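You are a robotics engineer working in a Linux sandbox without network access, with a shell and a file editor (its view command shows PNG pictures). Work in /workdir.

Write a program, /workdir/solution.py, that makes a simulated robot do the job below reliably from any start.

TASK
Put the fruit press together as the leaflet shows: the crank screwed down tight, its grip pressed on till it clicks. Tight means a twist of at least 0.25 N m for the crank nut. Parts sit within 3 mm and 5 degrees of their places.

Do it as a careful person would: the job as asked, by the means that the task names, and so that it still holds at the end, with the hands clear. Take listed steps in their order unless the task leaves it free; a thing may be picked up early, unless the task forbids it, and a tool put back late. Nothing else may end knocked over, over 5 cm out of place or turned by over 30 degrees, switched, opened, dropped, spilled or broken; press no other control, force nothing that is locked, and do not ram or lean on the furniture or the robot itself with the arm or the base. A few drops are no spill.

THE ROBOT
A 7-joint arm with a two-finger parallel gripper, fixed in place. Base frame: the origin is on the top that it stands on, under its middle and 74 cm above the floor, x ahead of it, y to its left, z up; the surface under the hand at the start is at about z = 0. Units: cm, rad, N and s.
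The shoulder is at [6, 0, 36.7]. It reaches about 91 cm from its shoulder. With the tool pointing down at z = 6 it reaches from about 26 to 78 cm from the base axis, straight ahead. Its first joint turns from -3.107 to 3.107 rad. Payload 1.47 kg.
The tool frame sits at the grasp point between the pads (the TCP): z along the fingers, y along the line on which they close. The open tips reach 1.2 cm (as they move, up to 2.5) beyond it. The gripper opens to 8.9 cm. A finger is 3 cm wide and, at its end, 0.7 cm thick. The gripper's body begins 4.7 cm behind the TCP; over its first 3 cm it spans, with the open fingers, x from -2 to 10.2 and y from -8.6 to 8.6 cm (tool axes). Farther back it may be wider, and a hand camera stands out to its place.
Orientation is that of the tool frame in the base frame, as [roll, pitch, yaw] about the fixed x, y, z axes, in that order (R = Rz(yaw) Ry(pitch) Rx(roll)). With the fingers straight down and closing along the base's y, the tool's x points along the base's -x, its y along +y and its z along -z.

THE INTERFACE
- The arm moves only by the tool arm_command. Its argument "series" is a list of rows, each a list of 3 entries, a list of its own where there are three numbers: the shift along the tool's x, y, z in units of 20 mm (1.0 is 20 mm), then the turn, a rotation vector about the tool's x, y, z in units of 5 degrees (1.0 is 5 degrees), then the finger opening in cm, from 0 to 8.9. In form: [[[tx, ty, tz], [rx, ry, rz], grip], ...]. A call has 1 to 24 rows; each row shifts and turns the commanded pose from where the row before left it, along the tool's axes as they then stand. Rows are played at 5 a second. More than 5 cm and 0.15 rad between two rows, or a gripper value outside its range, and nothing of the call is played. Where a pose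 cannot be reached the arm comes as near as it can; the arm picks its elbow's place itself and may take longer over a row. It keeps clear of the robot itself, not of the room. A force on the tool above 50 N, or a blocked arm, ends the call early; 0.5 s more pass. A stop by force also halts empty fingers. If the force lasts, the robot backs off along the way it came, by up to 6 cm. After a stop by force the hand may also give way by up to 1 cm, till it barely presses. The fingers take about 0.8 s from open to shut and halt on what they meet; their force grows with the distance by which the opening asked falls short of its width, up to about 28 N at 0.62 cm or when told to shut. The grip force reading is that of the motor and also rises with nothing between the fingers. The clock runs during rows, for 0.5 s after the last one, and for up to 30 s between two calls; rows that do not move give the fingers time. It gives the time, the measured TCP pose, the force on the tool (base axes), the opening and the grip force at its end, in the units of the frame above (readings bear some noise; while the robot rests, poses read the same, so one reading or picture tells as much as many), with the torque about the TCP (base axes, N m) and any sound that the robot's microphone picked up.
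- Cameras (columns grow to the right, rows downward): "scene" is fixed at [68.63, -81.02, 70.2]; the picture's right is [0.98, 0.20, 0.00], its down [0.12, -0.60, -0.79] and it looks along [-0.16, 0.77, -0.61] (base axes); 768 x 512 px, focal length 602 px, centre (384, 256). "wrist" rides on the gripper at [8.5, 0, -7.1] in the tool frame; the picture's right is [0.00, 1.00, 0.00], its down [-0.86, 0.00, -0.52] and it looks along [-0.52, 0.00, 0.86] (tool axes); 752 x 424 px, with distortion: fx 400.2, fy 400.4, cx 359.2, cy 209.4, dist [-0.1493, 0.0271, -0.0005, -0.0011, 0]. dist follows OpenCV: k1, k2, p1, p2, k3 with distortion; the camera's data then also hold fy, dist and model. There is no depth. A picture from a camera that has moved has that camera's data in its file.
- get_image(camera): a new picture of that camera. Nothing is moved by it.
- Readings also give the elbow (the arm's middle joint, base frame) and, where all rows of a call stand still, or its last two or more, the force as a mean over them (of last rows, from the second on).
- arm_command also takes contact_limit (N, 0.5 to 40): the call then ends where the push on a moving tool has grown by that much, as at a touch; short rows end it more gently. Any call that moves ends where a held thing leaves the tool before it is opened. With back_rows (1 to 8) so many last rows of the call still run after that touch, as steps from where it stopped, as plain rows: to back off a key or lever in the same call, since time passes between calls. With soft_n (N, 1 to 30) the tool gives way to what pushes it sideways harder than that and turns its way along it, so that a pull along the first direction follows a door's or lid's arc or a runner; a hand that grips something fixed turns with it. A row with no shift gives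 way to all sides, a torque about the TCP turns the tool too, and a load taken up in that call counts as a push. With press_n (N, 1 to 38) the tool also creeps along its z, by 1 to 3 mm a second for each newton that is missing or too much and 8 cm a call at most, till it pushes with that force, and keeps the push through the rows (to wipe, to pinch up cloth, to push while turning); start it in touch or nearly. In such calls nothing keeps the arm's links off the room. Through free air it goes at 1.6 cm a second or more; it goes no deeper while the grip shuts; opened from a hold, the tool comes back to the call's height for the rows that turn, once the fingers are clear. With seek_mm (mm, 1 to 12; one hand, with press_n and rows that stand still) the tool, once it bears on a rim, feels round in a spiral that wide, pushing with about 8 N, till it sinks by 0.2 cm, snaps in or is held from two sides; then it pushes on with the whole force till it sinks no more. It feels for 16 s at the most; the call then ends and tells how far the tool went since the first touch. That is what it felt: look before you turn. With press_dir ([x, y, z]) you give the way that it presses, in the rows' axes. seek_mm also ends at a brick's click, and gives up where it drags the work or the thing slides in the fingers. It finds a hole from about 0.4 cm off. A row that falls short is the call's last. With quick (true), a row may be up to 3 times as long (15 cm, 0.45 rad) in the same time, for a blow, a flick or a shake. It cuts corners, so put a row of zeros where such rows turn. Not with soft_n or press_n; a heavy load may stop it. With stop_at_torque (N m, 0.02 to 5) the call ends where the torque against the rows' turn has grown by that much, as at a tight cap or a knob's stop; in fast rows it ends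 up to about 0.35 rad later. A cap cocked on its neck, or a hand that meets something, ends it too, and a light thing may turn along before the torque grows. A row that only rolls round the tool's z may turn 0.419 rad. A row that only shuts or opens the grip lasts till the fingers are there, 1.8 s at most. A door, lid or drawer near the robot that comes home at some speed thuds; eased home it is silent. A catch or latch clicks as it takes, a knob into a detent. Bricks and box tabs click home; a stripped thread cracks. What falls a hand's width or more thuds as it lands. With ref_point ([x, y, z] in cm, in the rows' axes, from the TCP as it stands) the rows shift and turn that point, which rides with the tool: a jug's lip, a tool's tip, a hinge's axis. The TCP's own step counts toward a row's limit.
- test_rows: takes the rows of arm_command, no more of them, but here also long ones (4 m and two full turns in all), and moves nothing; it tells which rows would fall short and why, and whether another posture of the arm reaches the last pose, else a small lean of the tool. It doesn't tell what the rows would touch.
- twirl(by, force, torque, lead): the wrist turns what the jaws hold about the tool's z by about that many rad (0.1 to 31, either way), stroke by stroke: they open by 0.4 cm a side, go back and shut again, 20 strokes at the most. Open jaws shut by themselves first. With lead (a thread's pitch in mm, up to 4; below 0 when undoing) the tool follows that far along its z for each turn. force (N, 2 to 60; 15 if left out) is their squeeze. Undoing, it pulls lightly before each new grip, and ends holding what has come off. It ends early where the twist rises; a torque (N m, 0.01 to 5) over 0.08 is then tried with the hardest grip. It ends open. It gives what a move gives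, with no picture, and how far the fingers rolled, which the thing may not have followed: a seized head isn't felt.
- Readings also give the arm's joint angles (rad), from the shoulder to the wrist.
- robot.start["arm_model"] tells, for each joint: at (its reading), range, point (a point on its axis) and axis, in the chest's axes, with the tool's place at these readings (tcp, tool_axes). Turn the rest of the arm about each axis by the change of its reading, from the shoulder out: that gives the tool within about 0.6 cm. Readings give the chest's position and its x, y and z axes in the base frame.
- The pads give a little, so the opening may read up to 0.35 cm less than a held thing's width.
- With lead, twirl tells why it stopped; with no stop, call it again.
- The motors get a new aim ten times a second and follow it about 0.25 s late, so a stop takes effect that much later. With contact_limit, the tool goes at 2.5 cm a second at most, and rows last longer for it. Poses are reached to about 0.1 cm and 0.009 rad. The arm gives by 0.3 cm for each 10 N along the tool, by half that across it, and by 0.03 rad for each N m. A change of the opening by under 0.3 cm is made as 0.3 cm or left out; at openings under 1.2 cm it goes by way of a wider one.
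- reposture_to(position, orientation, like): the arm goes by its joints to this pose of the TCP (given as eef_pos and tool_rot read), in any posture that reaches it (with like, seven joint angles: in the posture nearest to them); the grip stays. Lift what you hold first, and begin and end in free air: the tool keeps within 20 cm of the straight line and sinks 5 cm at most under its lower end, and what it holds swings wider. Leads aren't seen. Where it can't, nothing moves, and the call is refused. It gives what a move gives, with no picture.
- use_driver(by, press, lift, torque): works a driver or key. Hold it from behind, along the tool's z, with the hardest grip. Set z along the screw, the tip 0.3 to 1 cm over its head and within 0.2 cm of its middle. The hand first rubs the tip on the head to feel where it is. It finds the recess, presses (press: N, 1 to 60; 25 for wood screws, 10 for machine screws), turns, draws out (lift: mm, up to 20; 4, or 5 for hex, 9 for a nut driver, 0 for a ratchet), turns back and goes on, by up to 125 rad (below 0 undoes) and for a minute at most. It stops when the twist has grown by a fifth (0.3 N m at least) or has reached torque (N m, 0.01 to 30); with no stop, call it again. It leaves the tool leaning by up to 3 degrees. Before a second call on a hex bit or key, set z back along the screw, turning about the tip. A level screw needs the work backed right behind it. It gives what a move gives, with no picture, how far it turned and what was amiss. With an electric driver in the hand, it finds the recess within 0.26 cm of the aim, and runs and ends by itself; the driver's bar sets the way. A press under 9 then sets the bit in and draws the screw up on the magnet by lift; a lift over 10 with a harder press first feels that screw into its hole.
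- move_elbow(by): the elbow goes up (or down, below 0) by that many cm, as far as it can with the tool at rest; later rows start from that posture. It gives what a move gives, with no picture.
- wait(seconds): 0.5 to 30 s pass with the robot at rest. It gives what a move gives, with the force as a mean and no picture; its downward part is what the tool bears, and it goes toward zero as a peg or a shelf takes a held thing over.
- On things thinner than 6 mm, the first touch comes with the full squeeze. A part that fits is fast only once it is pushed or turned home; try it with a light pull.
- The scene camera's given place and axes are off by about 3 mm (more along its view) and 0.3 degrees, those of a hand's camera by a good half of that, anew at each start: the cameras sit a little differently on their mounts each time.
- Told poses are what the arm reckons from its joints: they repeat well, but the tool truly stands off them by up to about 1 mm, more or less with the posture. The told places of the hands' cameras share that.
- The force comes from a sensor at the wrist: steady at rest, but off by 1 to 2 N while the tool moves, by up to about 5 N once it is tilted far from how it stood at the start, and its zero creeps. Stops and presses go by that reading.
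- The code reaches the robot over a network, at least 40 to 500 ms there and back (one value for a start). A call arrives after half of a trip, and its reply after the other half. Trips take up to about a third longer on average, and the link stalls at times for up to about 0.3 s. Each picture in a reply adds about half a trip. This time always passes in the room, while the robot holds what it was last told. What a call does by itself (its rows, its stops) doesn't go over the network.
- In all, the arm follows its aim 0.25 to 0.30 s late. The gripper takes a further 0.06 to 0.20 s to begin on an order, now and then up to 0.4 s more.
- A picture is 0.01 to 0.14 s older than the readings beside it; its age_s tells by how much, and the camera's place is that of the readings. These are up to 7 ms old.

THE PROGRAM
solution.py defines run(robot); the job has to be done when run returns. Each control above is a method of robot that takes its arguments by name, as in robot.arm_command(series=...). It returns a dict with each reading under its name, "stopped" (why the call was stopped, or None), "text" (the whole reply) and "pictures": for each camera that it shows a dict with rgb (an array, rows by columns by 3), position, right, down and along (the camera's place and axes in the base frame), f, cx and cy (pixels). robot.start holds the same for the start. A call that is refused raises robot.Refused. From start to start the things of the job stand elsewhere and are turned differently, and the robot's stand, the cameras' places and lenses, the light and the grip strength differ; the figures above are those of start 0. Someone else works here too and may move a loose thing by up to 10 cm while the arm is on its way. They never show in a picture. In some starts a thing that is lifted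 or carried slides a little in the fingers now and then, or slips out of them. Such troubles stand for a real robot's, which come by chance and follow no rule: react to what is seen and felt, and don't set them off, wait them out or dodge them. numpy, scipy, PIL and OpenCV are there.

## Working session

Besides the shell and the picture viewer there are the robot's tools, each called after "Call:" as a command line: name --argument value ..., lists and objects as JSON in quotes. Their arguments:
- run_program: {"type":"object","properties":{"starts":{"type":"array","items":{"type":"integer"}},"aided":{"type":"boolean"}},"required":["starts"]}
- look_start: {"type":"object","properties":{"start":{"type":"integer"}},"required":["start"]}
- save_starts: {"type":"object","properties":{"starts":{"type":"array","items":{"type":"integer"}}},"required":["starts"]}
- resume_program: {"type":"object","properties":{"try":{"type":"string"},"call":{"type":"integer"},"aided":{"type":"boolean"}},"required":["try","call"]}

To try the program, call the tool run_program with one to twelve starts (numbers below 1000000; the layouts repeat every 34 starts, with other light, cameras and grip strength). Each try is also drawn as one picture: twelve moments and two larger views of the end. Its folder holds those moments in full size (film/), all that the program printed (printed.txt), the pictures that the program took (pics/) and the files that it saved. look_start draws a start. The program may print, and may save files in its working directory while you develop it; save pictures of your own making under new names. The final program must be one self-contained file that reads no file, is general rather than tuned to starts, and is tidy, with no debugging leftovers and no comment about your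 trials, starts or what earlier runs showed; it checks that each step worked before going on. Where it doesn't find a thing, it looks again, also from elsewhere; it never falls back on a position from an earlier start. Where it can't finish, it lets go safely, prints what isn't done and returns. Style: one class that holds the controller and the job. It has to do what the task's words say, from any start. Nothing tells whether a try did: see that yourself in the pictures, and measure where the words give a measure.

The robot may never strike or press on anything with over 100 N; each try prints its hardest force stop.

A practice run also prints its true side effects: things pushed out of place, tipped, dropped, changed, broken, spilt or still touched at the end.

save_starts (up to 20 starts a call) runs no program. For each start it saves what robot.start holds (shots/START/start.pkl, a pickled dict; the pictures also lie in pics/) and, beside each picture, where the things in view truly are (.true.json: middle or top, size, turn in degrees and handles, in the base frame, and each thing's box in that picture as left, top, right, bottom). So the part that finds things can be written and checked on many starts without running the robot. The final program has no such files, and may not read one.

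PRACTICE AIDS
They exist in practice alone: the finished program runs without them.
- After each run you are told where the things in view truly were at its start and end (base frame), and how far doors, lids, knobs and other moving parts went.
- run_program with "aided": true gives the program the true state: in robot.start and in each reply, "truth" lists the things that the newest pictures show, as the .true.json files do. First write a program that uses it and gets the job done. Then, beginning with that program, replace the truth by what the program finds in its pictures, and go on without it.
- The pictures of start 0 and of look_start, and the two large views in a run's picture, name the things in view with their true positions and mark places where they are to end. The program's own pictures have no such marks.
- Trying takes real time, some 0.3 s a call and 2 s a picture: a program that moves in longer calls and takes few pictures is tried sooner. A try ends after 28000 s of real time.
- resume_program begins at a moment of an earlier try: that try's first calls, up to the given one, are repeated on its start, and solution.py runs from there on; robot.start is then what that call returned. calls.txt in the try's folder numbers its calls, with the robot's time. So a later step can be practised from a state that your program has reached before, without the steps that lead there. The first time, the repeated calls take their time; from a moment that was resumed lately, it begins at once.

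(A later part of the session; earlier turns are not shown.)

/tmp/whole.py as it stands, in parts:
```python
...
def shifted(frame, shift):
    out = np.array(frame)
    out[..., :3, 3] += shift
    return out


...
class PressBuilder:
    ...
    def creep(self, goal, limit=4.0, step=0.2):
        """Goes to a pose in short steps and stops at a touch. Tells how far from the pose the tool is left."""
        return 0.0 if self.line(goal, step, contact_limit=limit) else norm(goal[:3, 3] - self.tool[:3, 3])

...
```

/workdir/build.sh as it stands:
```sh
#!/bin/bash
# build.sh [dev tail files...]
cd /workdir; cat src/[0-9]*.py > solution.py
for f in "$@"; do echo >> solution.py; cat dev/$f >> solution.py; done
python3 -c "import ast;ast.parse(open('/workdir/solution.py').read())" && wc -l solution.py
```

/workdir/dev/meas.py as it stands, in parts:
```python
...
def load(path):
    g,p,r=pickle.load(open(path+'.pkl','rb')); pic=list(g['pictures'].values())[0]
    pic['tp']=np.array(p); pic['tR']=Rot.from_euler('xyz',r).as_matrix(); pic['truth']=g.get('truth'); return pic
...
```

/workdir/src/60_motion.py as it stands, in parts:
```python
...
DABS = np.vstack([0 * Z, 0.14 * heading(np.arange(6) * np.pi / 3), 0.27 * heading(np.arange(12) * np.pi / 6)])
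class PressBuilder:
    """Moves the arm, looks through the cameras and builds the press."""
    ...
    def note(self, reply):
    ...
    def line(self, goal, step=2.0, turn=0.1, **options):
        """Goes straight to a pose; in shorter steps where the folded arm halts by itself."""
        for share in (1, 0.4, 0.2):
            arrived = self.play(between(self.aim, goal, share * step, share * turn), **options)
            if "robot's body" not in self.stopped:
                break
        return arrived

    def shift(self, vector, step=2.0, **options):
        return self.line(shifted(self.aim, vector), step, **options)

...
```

```bash
cd /workdir && grep -n "grip\|GRIP\|PIN" src/35_parts.py src/33_fixtures.py | head -40; grep -n "STAND\b\|TABLE_FRONT\|^AWNING\|^TABLE\b" -A1 src/33_fixtures.py; cat src/62_looking.py
```

```text
src/35_parts.py:128:PIN, PIN_TOP, GRIP_HEIGHT, PITCH = np.array([6.15, 0, 0]), 4.48, 4.2, 0.175
src/35_parts.py:130:GRIP_SEAT = pose(PIN + 2.5 * Z)
src/35_parts.py:150:                       lathe([(0.36, 2.3), (0.36, PIN_TOP)], 24, PIN)],
src/35_parts.py:152:        [drum(1.5, (0, 2.52)), block(*CRANK_BAR), drum(0.36, (2.4, PIN_TOP), centre=PIN[:2])],
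src/35_parts.py:163:    "grip": describe(
src/35_parts.py:165:                        lathe([(0.89, 2.13), (1.3, 2.7), (1.28, 3.8), (1.05, 4.12), (0.75, GRIP_HEIGHT)])],
src/35_parts.py:167:        [drum(0.89, (0, 2.7)), drum(1.3, (2.4, GRIP_HEIGHT))], axis_grid((0, 55, 81, 105, 180)),
src/35_parts.py:171:        + endwise_grasps(GRIP_HEIGHT, 0.5), around(24), [UPRIGHT, lying(0.88, 81.5)]),
src/35_parts.py:184:                for kind, frame in (("nut", UPRIGHT), ("grip", GRIP_SEAT))])
src/33_fixtures.py:4:BOARD_TOP, RACK_TOP, PAN_BOTTOM, PAN_FLOOR, SLOT_TOP, SPINDLE_TOP = 1.4, 3.18, 3.7, 4.8, 6.42, 20.8
src/33_fixtures.py:22:PAN = shape([lathe([(0.6, 5), (0.6, SPINDLE_TOP - 0.35), (0.5, SPINDLE_TOP)])],
src/33_fixtures.py:26:              solid(lathe([(0.6, 5), (0.6, SPINDLE_TOP - 0.1)], 12))]
src/33_fixtures.py:30:            drum(9.8, (PAN_BOTTOM, PAN_FLOOR)), drum(0.6, (PAN_BOTTOM, SPINDLE_TOP)),
6:SLOT_RADIUS, TABLE_FRONT = 5.48, -28.0
7-RACK_ROWS = (4.0, 13.48)
--
33:AWNING = [block((-200, 200), (-200, 200), (80, 120))]
34-SURROUNDINGS = [block((-150, 150), (39, 60), (0, 28)), block((-150, -62), (12, 60), (0, 75)),
    # Looking

    def snap(self, camera="wrist"):
        reply = self.robot.get_image(camera=camera)
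        self.listen(reply)
        return self.develop(camera, reply["pictures"][camera])

    def develop(self, camera, picture):
        view = make_view(picture)
        view.tool = view.frame @ inverse(self.mount) if camera == "wrist" else self.tool
        view.camera, view.told = camera, view.frame
        view.hand = (finger_solids(max(self.width - 0.4, 0)), view.tool)
        return self.update(view)

    def update(self, view):
        """Brings a view in line with what is known about its camera and about the room."""
        view.frame = view.told @ self.corrections[view.camera]
        view.white, view.maps = self.whites.get(view.camera, view.white), {}
        view.screens = [view.hand, (STAND_SOLIDS, np.eye(4))]
        view.screens += [] if self.board is None else [(PAN_SOLIDS, self.pan), (BOARD.solids[1:], self.board)]
        view.screens += [] if self.leaflet is None else [(LEAFLET_SOLIDS, self.leaflet)]
        return view

    def viewpoints(self, target, distance):
        """Tool poses from which the hand's camera sees a point, its lines of sight, and how unhandy each is."""
        azimuth, elevation, roll = (grid(np.arange(0, 360, 30), (84, 70, 58, 45, 32), np.arange(-135, 181, 45)) * DEG).T
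        along = heading(azimuth) * np.cos(elevation)[:, None] - Z * np.sin(elevation)[:, None]
        down = heading(azimuth) * np.sin(elevation)[:, None] + Z * np.cos(elevation)[:, None]
        rots = np.stack([np.cross(down, along), down, along], 2) @ spin(roll, 2) @ spin(-0.08, 0)
        tools = pose(target - distance * along, rots) @ inverse(self.mount)
        rays = target - along[:, None] * np.linspace(3, distance, 16)[:, None]
        blocked = distances(rays, self.room[1:]).min(1) < 0.5
        costs = (unhandiness(tools) + 0.15 * norm(tools[:, :3, 0] - self.tool[:3, 0])
                 + 1.5 * np.maximum(50 * DEG - elevation, 0) + 4 * blocked)
        keep = clearance(self.cloud(), tools, self.airspace()) > AIR
        return tools[keep], along[keep], costs[keep]

    def look(self, target, distance, count=1, earlier=()):
        """Pictures of a point from sides that differ from each other and from those of earlier pictures."""
        views = []
        options = [self.viewpoints(target, distance + farther) for farther in (0, 7, 15)]
        tools, along, costs = (np.concatenate(column) for column in zip(*options))
        costs += 0.06 * (norm((tools @ self.mount)[:, :3, 3] - target) - distance)
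        costs += self.random.uniform(0, 0.25, len(costs))
        for _ in range(count):
            sights = [unit(target - view.frame[:3, 3]) for view in [*earlier, *views]]
            alike = sum(2.5 * np.exp(-(norm(along - sight) / 0.6) ** 2) for sight in sights)
            for k in np.argsort(costs + alike)[:150]:
                costs[k] = np.inf
                if self.go(tools[k]):
                    views.append(self.snap())
                    break
        return views

    def on_board(self, x, y, z=0.0):
        return apply(self.board, np.array([[x, y, z]], float))[0]

    def on_press(self, height):
        return self.pan[:3, 3] + height * Z

    def furnish(self):
        self.room = TABLE + STAND + placed(BOARD_BULK + SURROUNDINGS, self.board) + placed(PAN_BULK, self.pan)
        if self.leaflet is None:
            self.room += placed([block((-60, 60), (18, 40), (0, 27))], self.board)
        else:
            self.room += placed(LEAFLET_BULK, self.leaflet)

    def find_workplace(self):
        """Finds the board, the pan and the leaflet, and measures how the cameras really sit."""
        views = [self.develop(camera, picture) for camera, picture in self.robot.start["pictures"].items()]
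        self.shift((max(44 - self.tool[2, 3], 0)) * Z)
        pan, first = find_pan(views), self.joints
        for turn in (0.6, -0.6, 1.2, -1.2):
            joints = first + turn * np.eye(7)[0]
            if pan is None and self.travel(joints, tool_pose(joints)):
                views = [self.snap("scene"), self.snap()]
                pan = find_pan(views)
        if pan is None:
            return False
        for _ in range(3):
            views += self.look(pan, 48, 1, views) + [self.snap("scene")]
            self.board, found = find_board(pan, views)
            self.pan = self.board
            if found > 0.7:
                break
        else:
            return False
        self.furnish()
        return self.measure_pan(views) and self.measure_leaflet(views)

    def measure_pan(self, views):
        close = self.look(self.on_board(0, 0, 7), 26, 5)
        for view in close:
            view.screens = [view.hand]
        fits = [(view.told, *fit_pan(self.board, view)) for view in close]
        fits = [(camera, pan) for camera, pan, found in fits if found > 0.75]
        if len(fits) < 3:
            return False
        self.board, self.corrections["wrist"] = calibrate(self.board, *np.swapaxes(fits, 0, 1))
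        self.pan = self.board
        spots = apply(self.board, grid(spaced(-41, 41, 1), spaced(-12, 17, 1), [BOARD_TOP]))
        spots = spots[norm(spots - self.board[:3, 3]) > 13]
        for camera in self.corrections:
            self.whites[camera] = board_colour(spots, [view for view in views + close if view.camera == camera])
        self.furnish()
        return True

    def measure_leaflet(self, views):
        views = [self.update(view) for view in views]
        for attempt in range(4):
            leaflet, found = find_leaflet(self.board, views)
            if attempt and found > 0.7:
                self.leaflet = leaflet
                self.furnish()
                break
            views += self.look(apply(leaflet, np.array([[0, 4, 10]]))[0], 45, 1, views[-attempt:] if attempt else [])
        return True
```

```bash
cd /workdir && cat dev/tile.py; ls runs/041_start136/pics | grep png | awk -F_ '$1>860 && $1<1000' | sort -n | tr '\n' ' '; python3 - <<'E'
import cv2,glob,os,numpy as np
P=sorted([p for p in glob.glob('/workdir/runs/041_start136/pics/*.png') if 872<int(os.path.basename(p).split('_')[0])<975],key=lambda p:int(os.path.basename(p).split('_')[0]))
ims=[]
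for p in P:
    im=cv2.resize(cv2.imread(p),(470,265)); im=(255*(im/255.)**.75).astype(np.uint8); cv2.putText(im,os.path.basename(p)[:4],(5,20),0,.7,(0,255,255),2); ims.append(im)
while len(ims)%4: ims.append(0*ims[0])
cv2.imwrite('/workdir/dev/a.png',np.vstack([np.hstack(ims[i:i+4]) for i in range(0,len(ims),4)]))
E
```

```text
import cv2,numpy as np,sys
def tile(files,out,cols=2,crop=None,scale=1):
    ims=[]
    for f in files:
        im=cv2.imread(f) if isinstance(f,str) else f
        if crop: im=im[crop[1]:crop[3],crop[0]:crop[2]]
        if scale!=1: im=cv2.resize(im,None,fx=scale,fy=scale,interpolation=cv2.INTER_CUBIC if scale>1 else cv2.INTER_AREA)
        ims.append(im)
    h=max(i.shape[0] for i in ims); w=max(i.shape[1] for i in ims)
    ims=[np.pad(i,((0,h-i.shape[0]),(0,w-i.shape[1]),(0,0))) for i in ims]
    while len(ims)%cols: ims.append(np.zeros_like(ims[0]))
    cv2.imwrite(out,np.vstack([np.hstack(ims[i:i+cols]) for i in range(0,len(ims),cols)]))
866_wrist.png 874_wrist.png 883_wrist.png 890_wrist.png 933_wrist.png 937_wrist.png 939_wrist.png 943_wrist.png 945_wrist.png 947_wrist.png 955_wrist.png 961_wrist.png 970_wrist.png 973_wrist.png 980_wrist.png 984_wrist.png 986_wrist.png 990_wrist.png 996_wrist.png 
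```

View /workdir/dev/a.png

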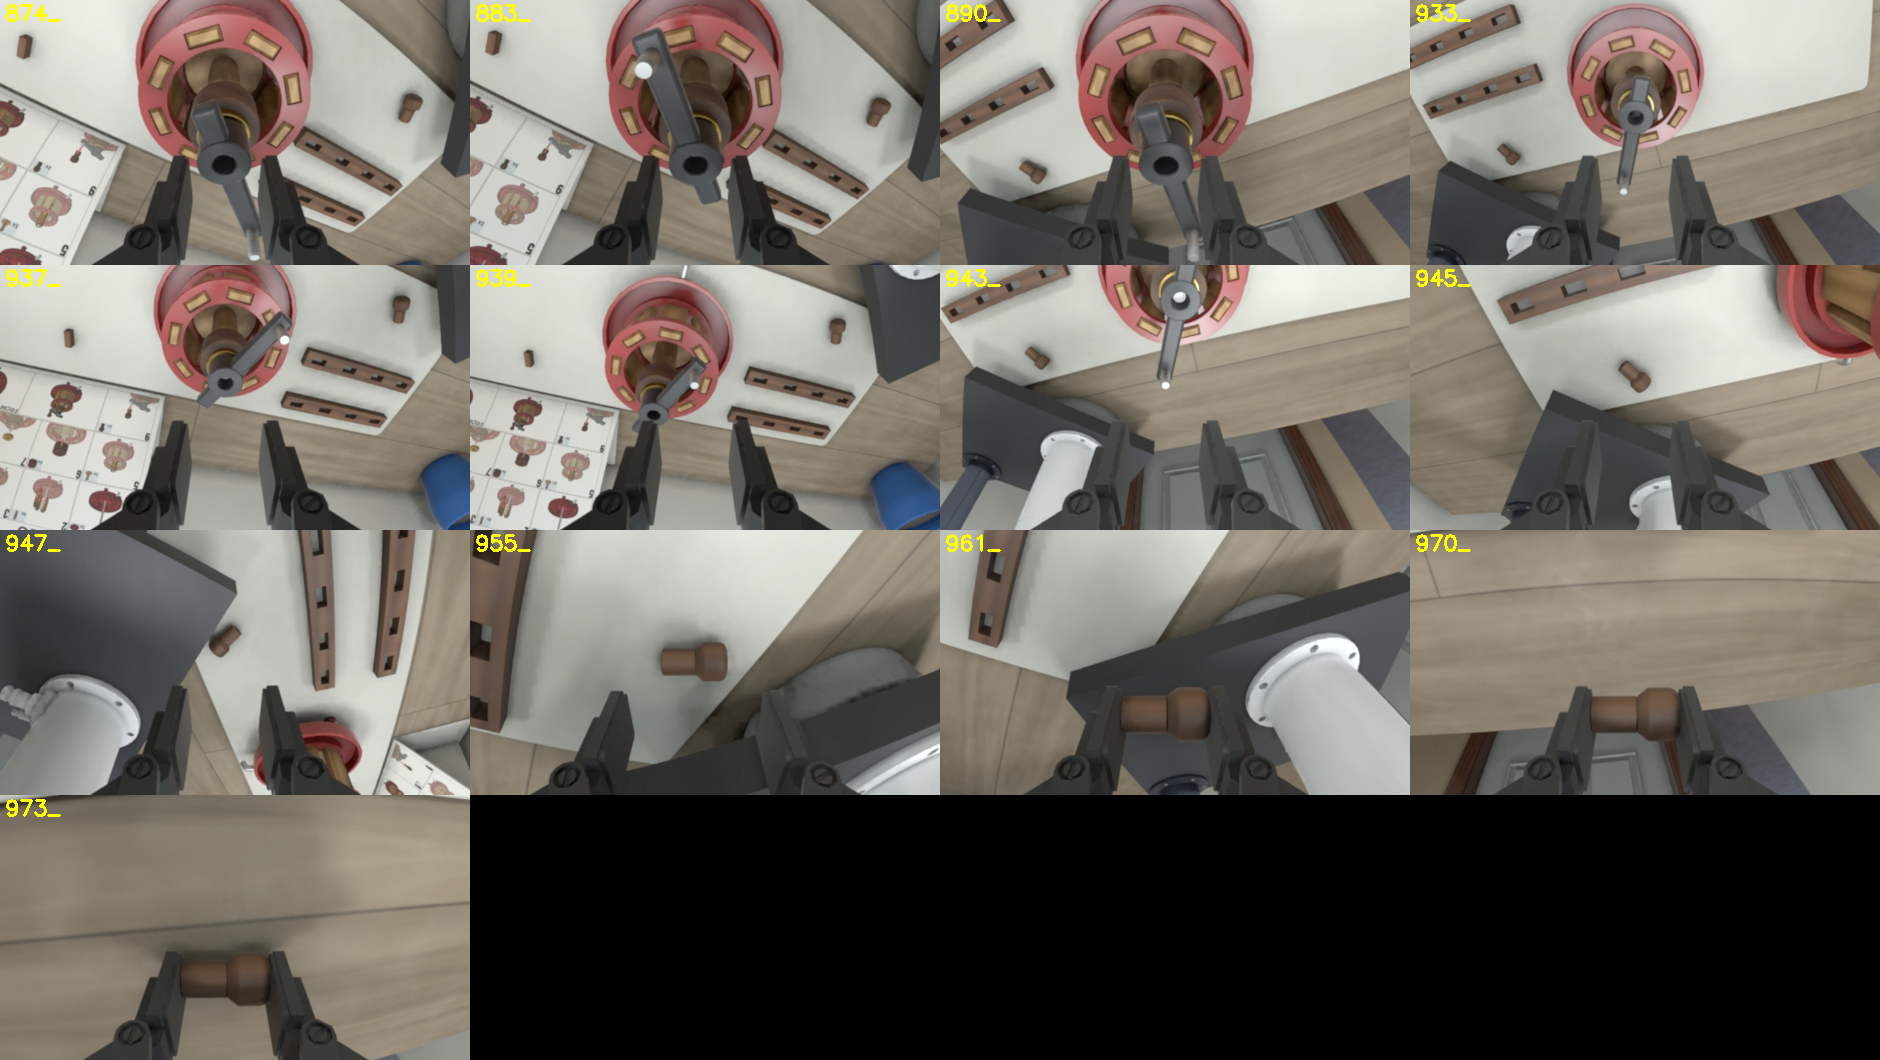

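```bash
cd /workdir && cat > dev/sheet2.py <<'E'
import cv2,glob,os,sys,json,numpy as np
run,lo,hi=sys.argv[1],int(sys.argv[2]),int(sys.argv[3]); out=sys.argv[4] if len(sys.argv)>4 else 'a'
n=lambda p:int(os.path.basename(p).split('_')[0])
P=sorted([p for p in glob.glob(f'/workdir/runs/{run}/pics/*.png') if lo<=n(p)<=hi],key=n)
ims=[]
for p in P:
    im=cv2.resize(cv2.imread(p),(400,226),interpolation=cv2.INTER_AREA); im=(255*(im/255.)**.75).astype(np.uint8); cv2.putText(im,str(n(p)),(5,20),0,.7,(0,255,255),2); ims.append(im)
    print(n(p),json.load(open(p[:-4]+'.json')).get('position'),end='; ')
while len(ims)%4: ims.append(0*ims[0])
cv2.imwrite(f'/workdir/dev/{out}.png',np.vstack([np.hstack(ims[i:i+4]) for i in range(0,len(ims),4)]))
E
python3 dev/sheet2.py 041_start136 973 1075
```

```text
973 [44.79, -21.39, 10.84]; 980 [42.6, 1.47, 42.63]; 984 [29.09, -15.01, 37.75]; 986 [34.18, -37.93, 31.09]; 990 [39.56, -11.51, 28.14]; 996 [51.82, -36.73, 9.63]; 1002 [50.1, -35.04, 22.41]; 1007 [36.33, -2.05, 42.38]; 1010 [36.37, -2.06, 40.15]; 1038 [42.61, 1.34, 42.57]; 1042 [30.97, -11.75, 40.68]; 1044 [29.67, -13.91, 45.82]; 1048 [42.88, 8.93, 45.86]; 1050 [46.03, 3.33, 40.75]; 1054 [26.9, -7.73, 40.74]; 1056 [27.95, -16.78, 51.14]; 1060 [44.22, 11.68, 51.09]; 1063 [17.19, 8.34, 46.77]; 1068 [44.92, -19.75, 28.34]; 1074 [20.39, -5.64, 28.29]; 
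```

View /workdir/dev/a.png

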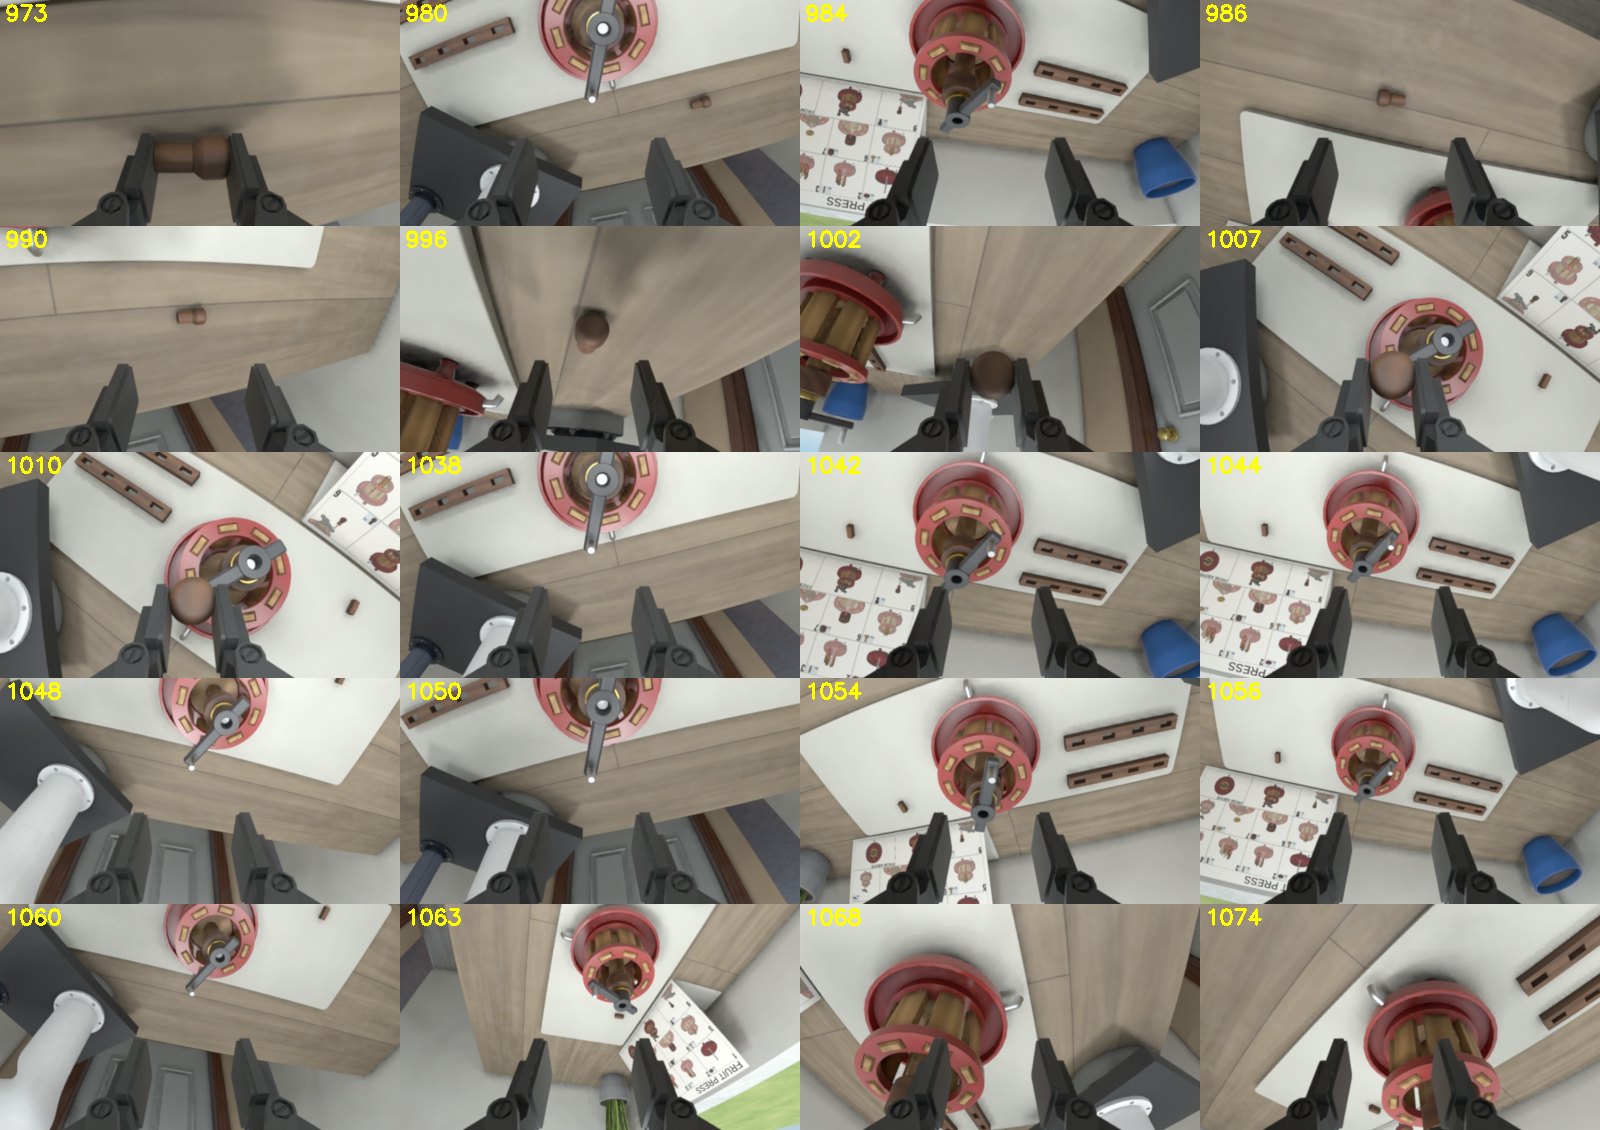

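```bash
cd /workdir && ls runs/041_start140/pics | grep png | awk -F_ '$1>1180' | sort -n | awk -F_ '{printf "%s ",$1}'; echo; sed -n 160,172p src/35_parts.py; grep -n "^STAND\|^TABLE" -A3 src/*.py | head -30; sed -n 1,125p src/35_parts.py
```

```text
1181 1198 1203 1209 1216 1223 1226 1229 1234 1243 1248 1253 1258 1264 1268 1273 1277 1281 1284 1289 1294 1297 1302 1308 1313 1317 1320 1324 1330 1334 1339 1342 1346 1350 1357 1362 1366 1370 1375 1381 1384 1386 1391 1396 1402 1406 1409 1414 1418 1422 1426 1429 1433 1440 1444 1449 1452 1455 1459 1463 1467 1469 1472 1475 1480 1487 1490 1494 1499 1501 1506 1511 1516 1522 1525 1529 1532 1536 1541 1545 1551 
        round_grasps(3.4, [(h, PAD_CORNER, t, t / 30 + 3 * h) for h in (0.12, 0.3)
                           for t in (0, 10, 20, 32, 45, 56, 66)],
                     [(0.4, 1.2, t, 0.5) for t in (25, 45)]), either_way_up(0.8), [UPRIGHT]),
    "grip": describe(
        "brown", shape([lathe([(0.89, 0), (0.89, 2.23)]),
                        lathe([(0.89, 2.13), (1.3, 2.7), (1.28, 3.8), (1.05, 4.12), (0.75, GRIP_HEIGHT)])],
                       circle(0.4, 0, -Z), 0.2),
        [drum(0.89, (0, 2.7)), drum(1.3, (2.4, GRIP_HEIGHT))], axis_grid((0, 55, 81, 105, 180)),
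        round_grasps(2.6, [(2.2, PAD_CORNER, t, 0.0) for t in (0, 15)]
                     + [(4.0, PAD_CORNER, t, 0.5) for t in (120, 135, 150)],
                     [(3.25, 1.05, t, 0.3 + abs(t - 50) / 40) for t in (-20, 0, 20, 35, 50, 62)])
        + endwise_grasps(GRIP_HEIGHT, 0.5), around(24), [UPRIGHT, lying(0.88, 81.5)]),
    "stave": describe(
src/20_arm.py:244:TABLE = [block((-200, 200), (-200, 200), (-50, 0))]
src/20_arm.py:245:STAND = [block((-15, 13.4), (-13.4, 22), (6.8, 10)), drum(12.0, (0, 7)), drum(6.0, (10, 120), centre=(-11.5, 17)),
src/20_arm.py-246-         drum(6.4, (10, 12), centre=SHOULDER[:2]), drum(5.4, (10, 42), centre=SHOULDER[:2])]
src/20_arm.py-247-
src/20_arm.py-248-
--
src/33_fixtures.py:47:STAND_SOLIDS = [solid(grid((-15, 13.4), (-13.4, 22), (7, 10))),
src/33_fixtures.py-48-                solid(lathe([(6, 10), (6, 42)], 12, (*SHOULDER[:2], 0)))]
src/33_fixtures.py-49-
src/33_fixtures.py-50-
--
src/60_motion.py:7:STAND_OFF, HOVER = 5.0, 1.5
src/60_motion.py-8-STARTING_TURN = 0.5
src/60_motion.py-9-CRANK_OPENING, CRANK_PLAY = 3.6, 0.58
src/60_motion.py-10-TIGHT = 0.5
# ------------------------------------------------------------------------------------------------- parts
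# A stave has its origin in its middle, x along its width and z along its length. The other parts have theirs in
# the middle of the face that goes down on the press, with z up; the nut's x points to its pin.


def euler_grid(yaws, pitches, rolls):
    """Rotations about z, then the new x, then the new z, for all combinations of angles in degrees."""
    yaw, pitch, roll = (grid(yaws, pitches, rolls) * DEG).T
    return spin(yaw, 2) @ spin(pitch, 0) @ spin(roll, 2)


def axis_grid(tilts, rolls=(0,)):
    """Rotations that tilt a round part by the given angles, in all directions."""
    rings = [euler_grid(np.arange(0, 360, 360 / max(1, round(24 * np.sin(tilt * DEG)))), [tilt], rolls)
             for tilt in tilts]
    return np.concatenate(rings)


PAD_CORNER, PAD_TIP, PAD_MIDDLE = (1.5, 0), (0, 0), (0, 1.5)


def pinch(point, pad, down, along, tilt, width, cost):
    """Two grasps, half a turn apart. The fingers point down, the hand leans along by the tilt (degrees), and
    the point lies between the pads at the given place on them (sideways, back from the tip)."""
    cosine, sine = np.cos(tilt * DEG), np.sin(tilt * DEG)
    approach, sideways = down * cosine - along * sine, down * sine + along * cosine
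    place = point - pad[0] * sideways + (pad[1] - tip_reach(width)) * approach
    return [(pose(place, np.column_stack([x, np.cross(approach, x), approach])), width, cost)
            for x in (sideways, -sideways)]


def stave_grasps():
    """By the edges from over a face, by the faces from over an end, and by the faces from over an edge."""
    out = []
    for tilt, depth, at in grid((0, 15, 30, 40, 50), (1.1, 0.38, 0.12), (3.1, 1.6, 0, -1.5)):
        cost = np.interp(depth, (0.12, 0.38, 1.1), (1.5, 0.3, 0)) + 0.1 * (3 - at) + max(tilt - 30, 0) / 30
        out += pinch(depth * Y + at * Z, PAD_CORNER, Y, Z, tilt, 3.3, cost)
    for tilt in (15, 30, 40, 50):
        out += pinch(0.38 * Y + 4.05 * Z, PAD_CORNER, Y, Z, tilt, 2.4, 2.5 + max(tilt - 30, 0) / 30)
    for side, tilt, depth in grid((1, -1), (0, 12, 20, 28, 36, 45, 55), (2.7, 2.0)):
        out += pinch((5.25 - depth) * Z, PAD_TIP, -Z, side * X, tilt, 1.0, tilt / 60 + (2.7 - depth))
    for tilt, depth, at in grid((0, 30, 45), (1.4, 0.6), (3.5, 1.5)):
        out += pinch(depth * X + at * Z, PAD_CORNER, X, Z, tilt, 1.0, 2.4 - depth)
    return out


def ring_grasps():
    """By the band. On the press the hand has to lean, so that its links pass the spindle."""
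    out = []
    for angle, side, tilt, height in grid((0, np.pi / 8), (1, -1), (0, 14, 18), (0.12, 0.35)):
        along, sine = side * heading(angle + np.pi / 2), np.sin(tilt * DEG)
        out += pinch(5.58 * heading(angle) - 0.85 * sine * along + (height + 1.5 * sine) * Z, PAD_TIP, -Z, along, tilt,
                     2.58, tilt / 8 + 4 * height)
    return out


def ring_pieces():
    sector = np.vstack([radius * heading([-0.27, 0, 0.27]) + z * Z for radius in (4.8, 6.8) for z in (0.03, 1.17)])
    return [solid(corners) for corners in apply(around(12), sector)]


def round_grasps(width, upright, on_side=()):
    """Grasps across a round part: (height, place on the pad, tilt, cost) for one that stands, with tilts over
    90 degrees for one that is upside down, and (height, depth, tilt, cost) for one that lies."""
    out = []
    for height, pad, tilt, cost in upright:
        down, tilt = (-Z, tilt) if tilt < 90 else (Z, 180 - tilt)
        beyond = min(1.5, 0.2 / np.tan(max(tilt, 1) * DEG)) if pad == PAD_CORNER else 0
        out += pinch(height * Z + beyond * X, pad, down, X, tilt, width, cost)
    for height, depth, tilt, cost in on_side:
        out += pinch(height * Z - depth * X, PAD_CORNER, -X, Z if tilt >= 0 else -Z, abs(tilt), width, cost)
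    return out


def endwise_grasps(length, depth):
    """Grasps by the ends of a round part that lies; they serve to take it out of a corner."""
    out = []
    for side, tilt in grid((1, -1), (0, 15, 30, 45)):
        beyond = min(1.5, 0.1 / np.tan(max(tilt, 1) * DEG))
        point = length / 2 * Z - depth * X + beyond * side * Y
        out += pinch(point, PAD_CORNER, -X, side * Y, tilt, length, 2 + tilt / 40)
    return out


def lying(height, tilt):
    """The frame of a round part that lies on its side, with its x upward."""
    return pose(height * Z, spin(tilt * DEG, 0) @ spin(np.pi / 2, 2))


def nut_grasps():
    """By the bar from either side, and by the hub from either end."""
    out = []
    for a, b, tilt, depth in grid((1, -1), (1, -1), (0, 12, 24, 36), (0.9, 0.5)):
        slant = (depth - 1.5 * np.sin(tilt * DEG)) * np.tan(tilt * DEG)
        point = np.array([3.62 - b * slant, a * (depth - 0.9 * np.sin(tilt * DEG)), 1.905])
        out += pinch(point, PAD_TIP, a * Y, b * X, tilt, 1.05, tilt / 30 + 2 * (0.9 - depth))
    for b, tilt in grid((1, -1), (0, 20, 40)):
        out += pinch((0.2 + 1.5 * np.sin(tilt * DEG)) * Z, PAD_TIP, -Z, b * X, tilt, 3.0, tilt / 30)
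        out += pinch((2.3 - 1.5 * np.sin(tilt * DEG)) * Z, PAD_TIP, Z, b * X, tilt, 3.0, tilt / 30)
    return out


def around(count):
    return turned(np.arange(count) * 2 * np.pi / count)


def either_way_up(height):
    return np.concatenate([around(24), around(24) @ pose(height * Z, spin(np.pi, 0))])


def describe(colour, model, bulk, rests, grasps, likenesses, stances, count=1, screens=None):
    """A kind of part: its shape for pictures, its bulk for clearances, the ways it may lie, its grasps, the turns
    that leave it as it is, and the ways to set it down for a new grasp."""
    low, high = model.points.min(0), model.points.max(0)
    inside = grid(*[spaced(a, b, 0.2) for a, b in zip(low, high)])
    depth = -distances(inside, bulk)
    core = inside[depth > min(0.38, 0.7 * depth.max())]
    core = np.vstack([core[norm(core - core.mean(0)).argmin()], core[spread_out(core, 19)]])
    grasps = [(frame, width, cost) for frame, width, cost in grasps
              if clearance(np.vstack([body_balls(width), finger_balls(width + 0.8)]), frame, bulk) > 0.1]
    frames, widths, costs = map(np.array, zip(*grasps))
    return Record(colour=colour, shape=model, bulk=bulk, rests=rests, grasps=frames, widths=widths, costs=costs,
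                  likenesses=likenesses, stances=stances, count=count, screens=screens or model.solids, core=core,
                  middle=(low + high) / 2, skin=model.points[spread_out(model.points, 90)], reach=norm(high - low) / 2)
```

```bash
cd /workdir && python3 dev/sheet2.py 041_start140 1209 1334
```

```text
1209 [29.04, -5.43, 29.05]; 1216 [-0.49, -22.16, 29.1]; 1223 [25.47, -33.53, 24.52]; 1226 [34.39, -42.67, 42.4]; 1229 [38.35, -23.44, 37.49]; 1234 [28.52, -5.51, 28.27]; 1243 [5.99, -27.89, 28.17]; 1248 [14.31, 8.35, 23.84]; 1253 [36.44, -4.01, 28.3]; 1258 [7.81, -20.33, 28.3]; 1264 [30.39, -26.46, 28.23]; 1268 [17.65, -27.77, 29.22]; 1273 [-10.53, -24.28, 24.75]; 1277 [21.18, -41.88, 40.48]; 1281 [40.6, -30.71, 40.57]; 1284 [23.88, -21.44, 28.94]; 1289 [-5.61, -21.23, 29.02]; 1294 [33.62, 1.17, 30.22]; 1297 [40.6, -30.69, 40.64]; 1302 [21.19, -41.84, 40.58]; 1308 [8.91, -29.94, 29.18]; 1313 [-10.62, -24.29, 24.69]; 1317 [37.39, -13.09, 30.22]; 1320 [40.66, -30.77, 40.64]; 1324 [21.24, -41.77, 40.58]; 1330 [-5.69, -21.4, 29.11]; 1334 [23.83, -21.43, 29.1]; 
```

View /workdir/dev/a.png

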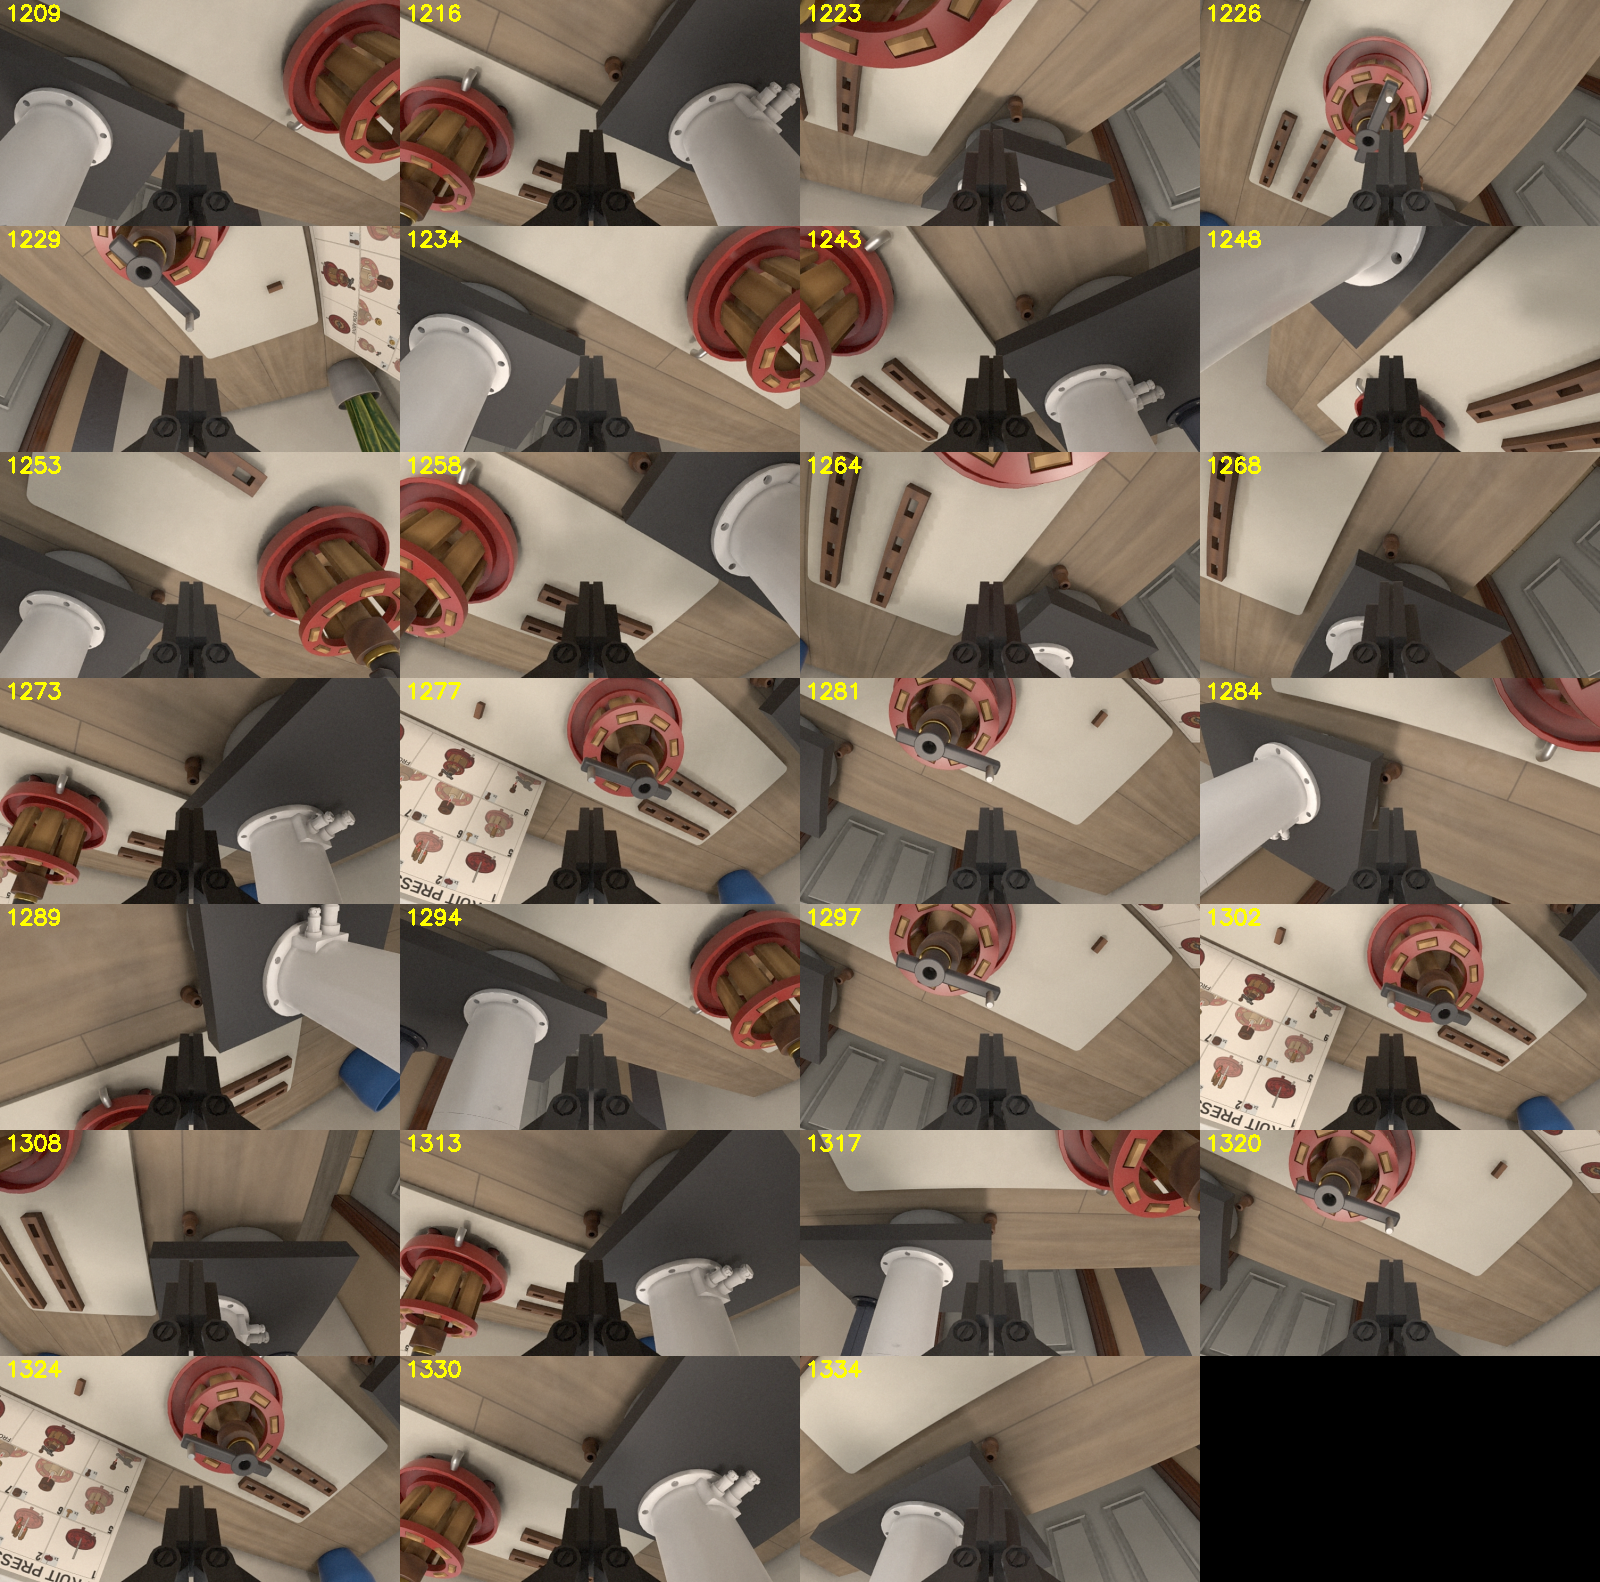

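```bash
cd /workdir && python3 dev/sheet2.py 041_start140 1130 1203; echo; awk '$1>1070 && $1<1150' runs/041_start140/calls.txt | awk '{printf "%s:%s:%s ",$1,int($2),substr($4,1,3)}' | fold -w 220
```

```text
1162 [36.05, -20.11, 39.69]; 1166 [30.0, -41.94, 39.68]; 1168 [27.21, -42.54, 42.48]; 1172 [40.53, -30.8, 40.54]; 1178 [31.3, -13.93, 29.07]; 1181 [-0.51, -22.23, 29.02]; 1198 [27.17, -42.58, 42.47]; 1203 [36.52, -26.68, 40.45]; 
1071:2297:arm 1072:2299:arm 1073:2300:arm 1074:2302:arm 1075:2303:arm 1076:2305:arm 1077:2306:arm 1078:2308:arm 1079:2310:arm 1080:2311:arm 1081:2314:arm 1082:2315:arm 1083:2317:arm 1084:2318:arm 1085:2320:arm 1086:2324:
arm 1087:2326:arm 1088:2328:arm 1089:2329:rep 1090:2330:get 1091:2332:rep 1092:2334:rep 1093:2336:rep 1094:2337:get 1095:2339:rep 1096:2340:get 1097:2342:rep 1098:2344:rep 1099:2347:rep 1100:2347:get 1101:2350:rep 1102:2
352:rep 1103:2354:rep 1104:2356:rep 1105:2356:get 1106:2359:rep 1107:2361:rep 1108:2361:get 1109:2366:arm 1110:2368:rep 1111:2370:rep 1112:2372:rep 1113:2374:rep 1114:2377:arm 1115:2381:arm 1116:2383:arm 1117:2388:arm 11
18:2390:arm 1119:2391:arm 1120:2393:arm 1121:2398:arm 1122:2399:rep 1123:2401:rep 1124:2404:rep 1125:2404:get 1126:2406:rep 1127:2408:rep 1128:2411:rep 1129:2413:rep 1130:2413:get 1131:2416:rep 1132:2418:rep 1133:2420:re
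p 1134:2423:rep 1135:2425:rep 1136:2426:get 1137:2428:rep 1138:2431:rep 1139:2433:rep 1140:2435:rep 1141:2438:rep 1142:2440:rep 1143:2440:get 1144:2442:rep 1145:2445:rep 1146:2447:rep 1147:2449:rep 1148:2451:rep 1149:245
2:rep 
```

View /workdir/dev/a.png

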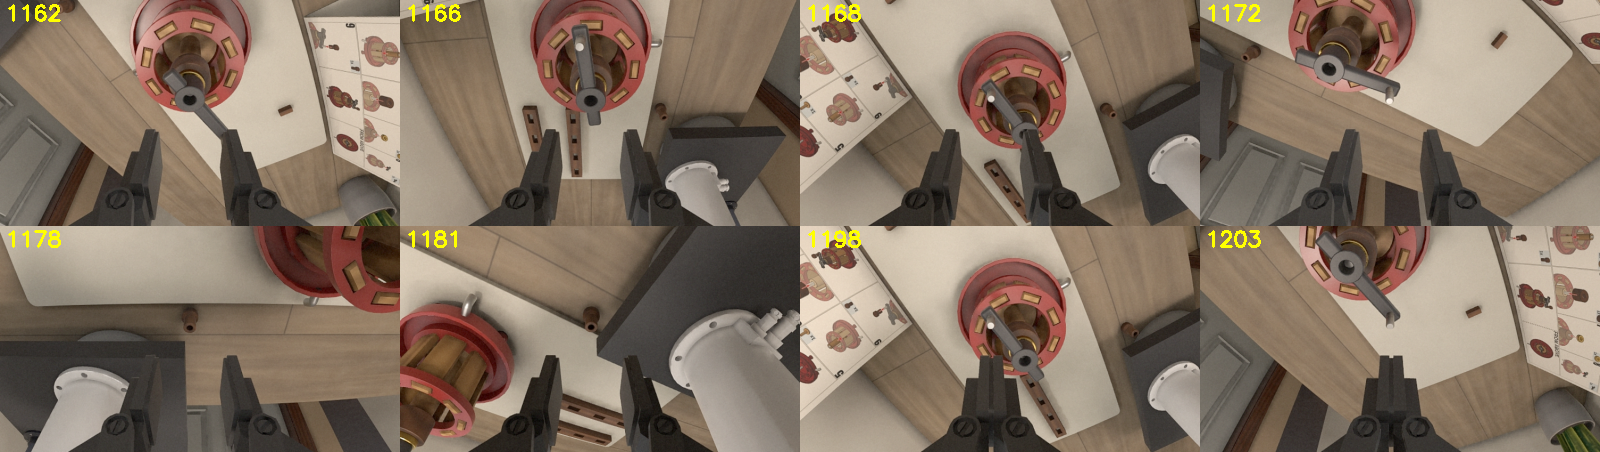

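```bash
cd /workdir && cat > dev/e3.py <<'E'
np.set_printoptions(precision=2,suppress=True,linewidth=200)
def run(robot):
    b=PressBuilder.__new__(PressBuilder); b.robot=robot; b.clicked=False; b.held=None; b.note(robot.start); b.aim=b.tool; b.opening=1.7
    base=b.aim
    print(base, b.force, b.moment, b.width)
    def see():
        r=robot.get_image(camera='wrist')
        for t in r.get('truth',[]):
            if 'grip' in t['name'] or 'nut' in t['name']: print('    ',{k:v for k,v in t.items() if k in('name','centre','tilt','yaw')})
    see(); robot.get_image(camera='scene')
    for k,offset in enumerate(DABS[:7]):
        if k: b.line(shifted(base,offset),0.5)
        left=b.creep(shifted(b.aim,-1.1*Z),3.5,0.08)
        print(k,round(left,2),b.tool[:3,3]-base[:3,3],b.force,b.moment,b.width)
        see()
        if left>0: b.shift(0.35*Z)
    robot.get_image(camera='scene')
E
./build.sh e3.py; ls -d runs/*start4 runs/*start38 runs/*start106 2>/dev/null; ls runs/*_start4/*.pkl 2>/dev/null | tail -20
```

```text
2527 solution.py
runs/009_start4
runs/014_start4
runs/018_start4
runs/019_start4
runs/030_start4
runs/037_start4
runs/037_start4/state_c_stave_437.pkl
runs/037_start4/state_c_stave_460.pkl
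runs/037_start4/state_c_stave_480.pkl
runs/037_start4/state_c_stave_501.pkl
runs/037_start4/state_c_stave_73.pkl
runs/037_start4/state_c_washer_654.pkl
runs/037_start4/state_end_1121.pkl
runs/037_start4/state_s0_0.pkl
runs/037_start4/state_s10_1085.pkl
runs/037_start4/state_s11_1109.pkl
runs/037_start4/state_s12_1120.pkl
runs/037_start4/state_s1_34.pkl
runs/037_start4/state_s2_73.pkl
runs/037_start4/state_s3_232.pkl
runs/037_start4/state_s4_555.pkl
runs/037_start4/state_s5_589.pkl
runs/037_start4/state_s6_622.pkl
runs/037_start4/state_s7_654.pkl
runs/037_start4/state_s8_691.pkl
runs/037_start4/state_s9_888.pkl
```

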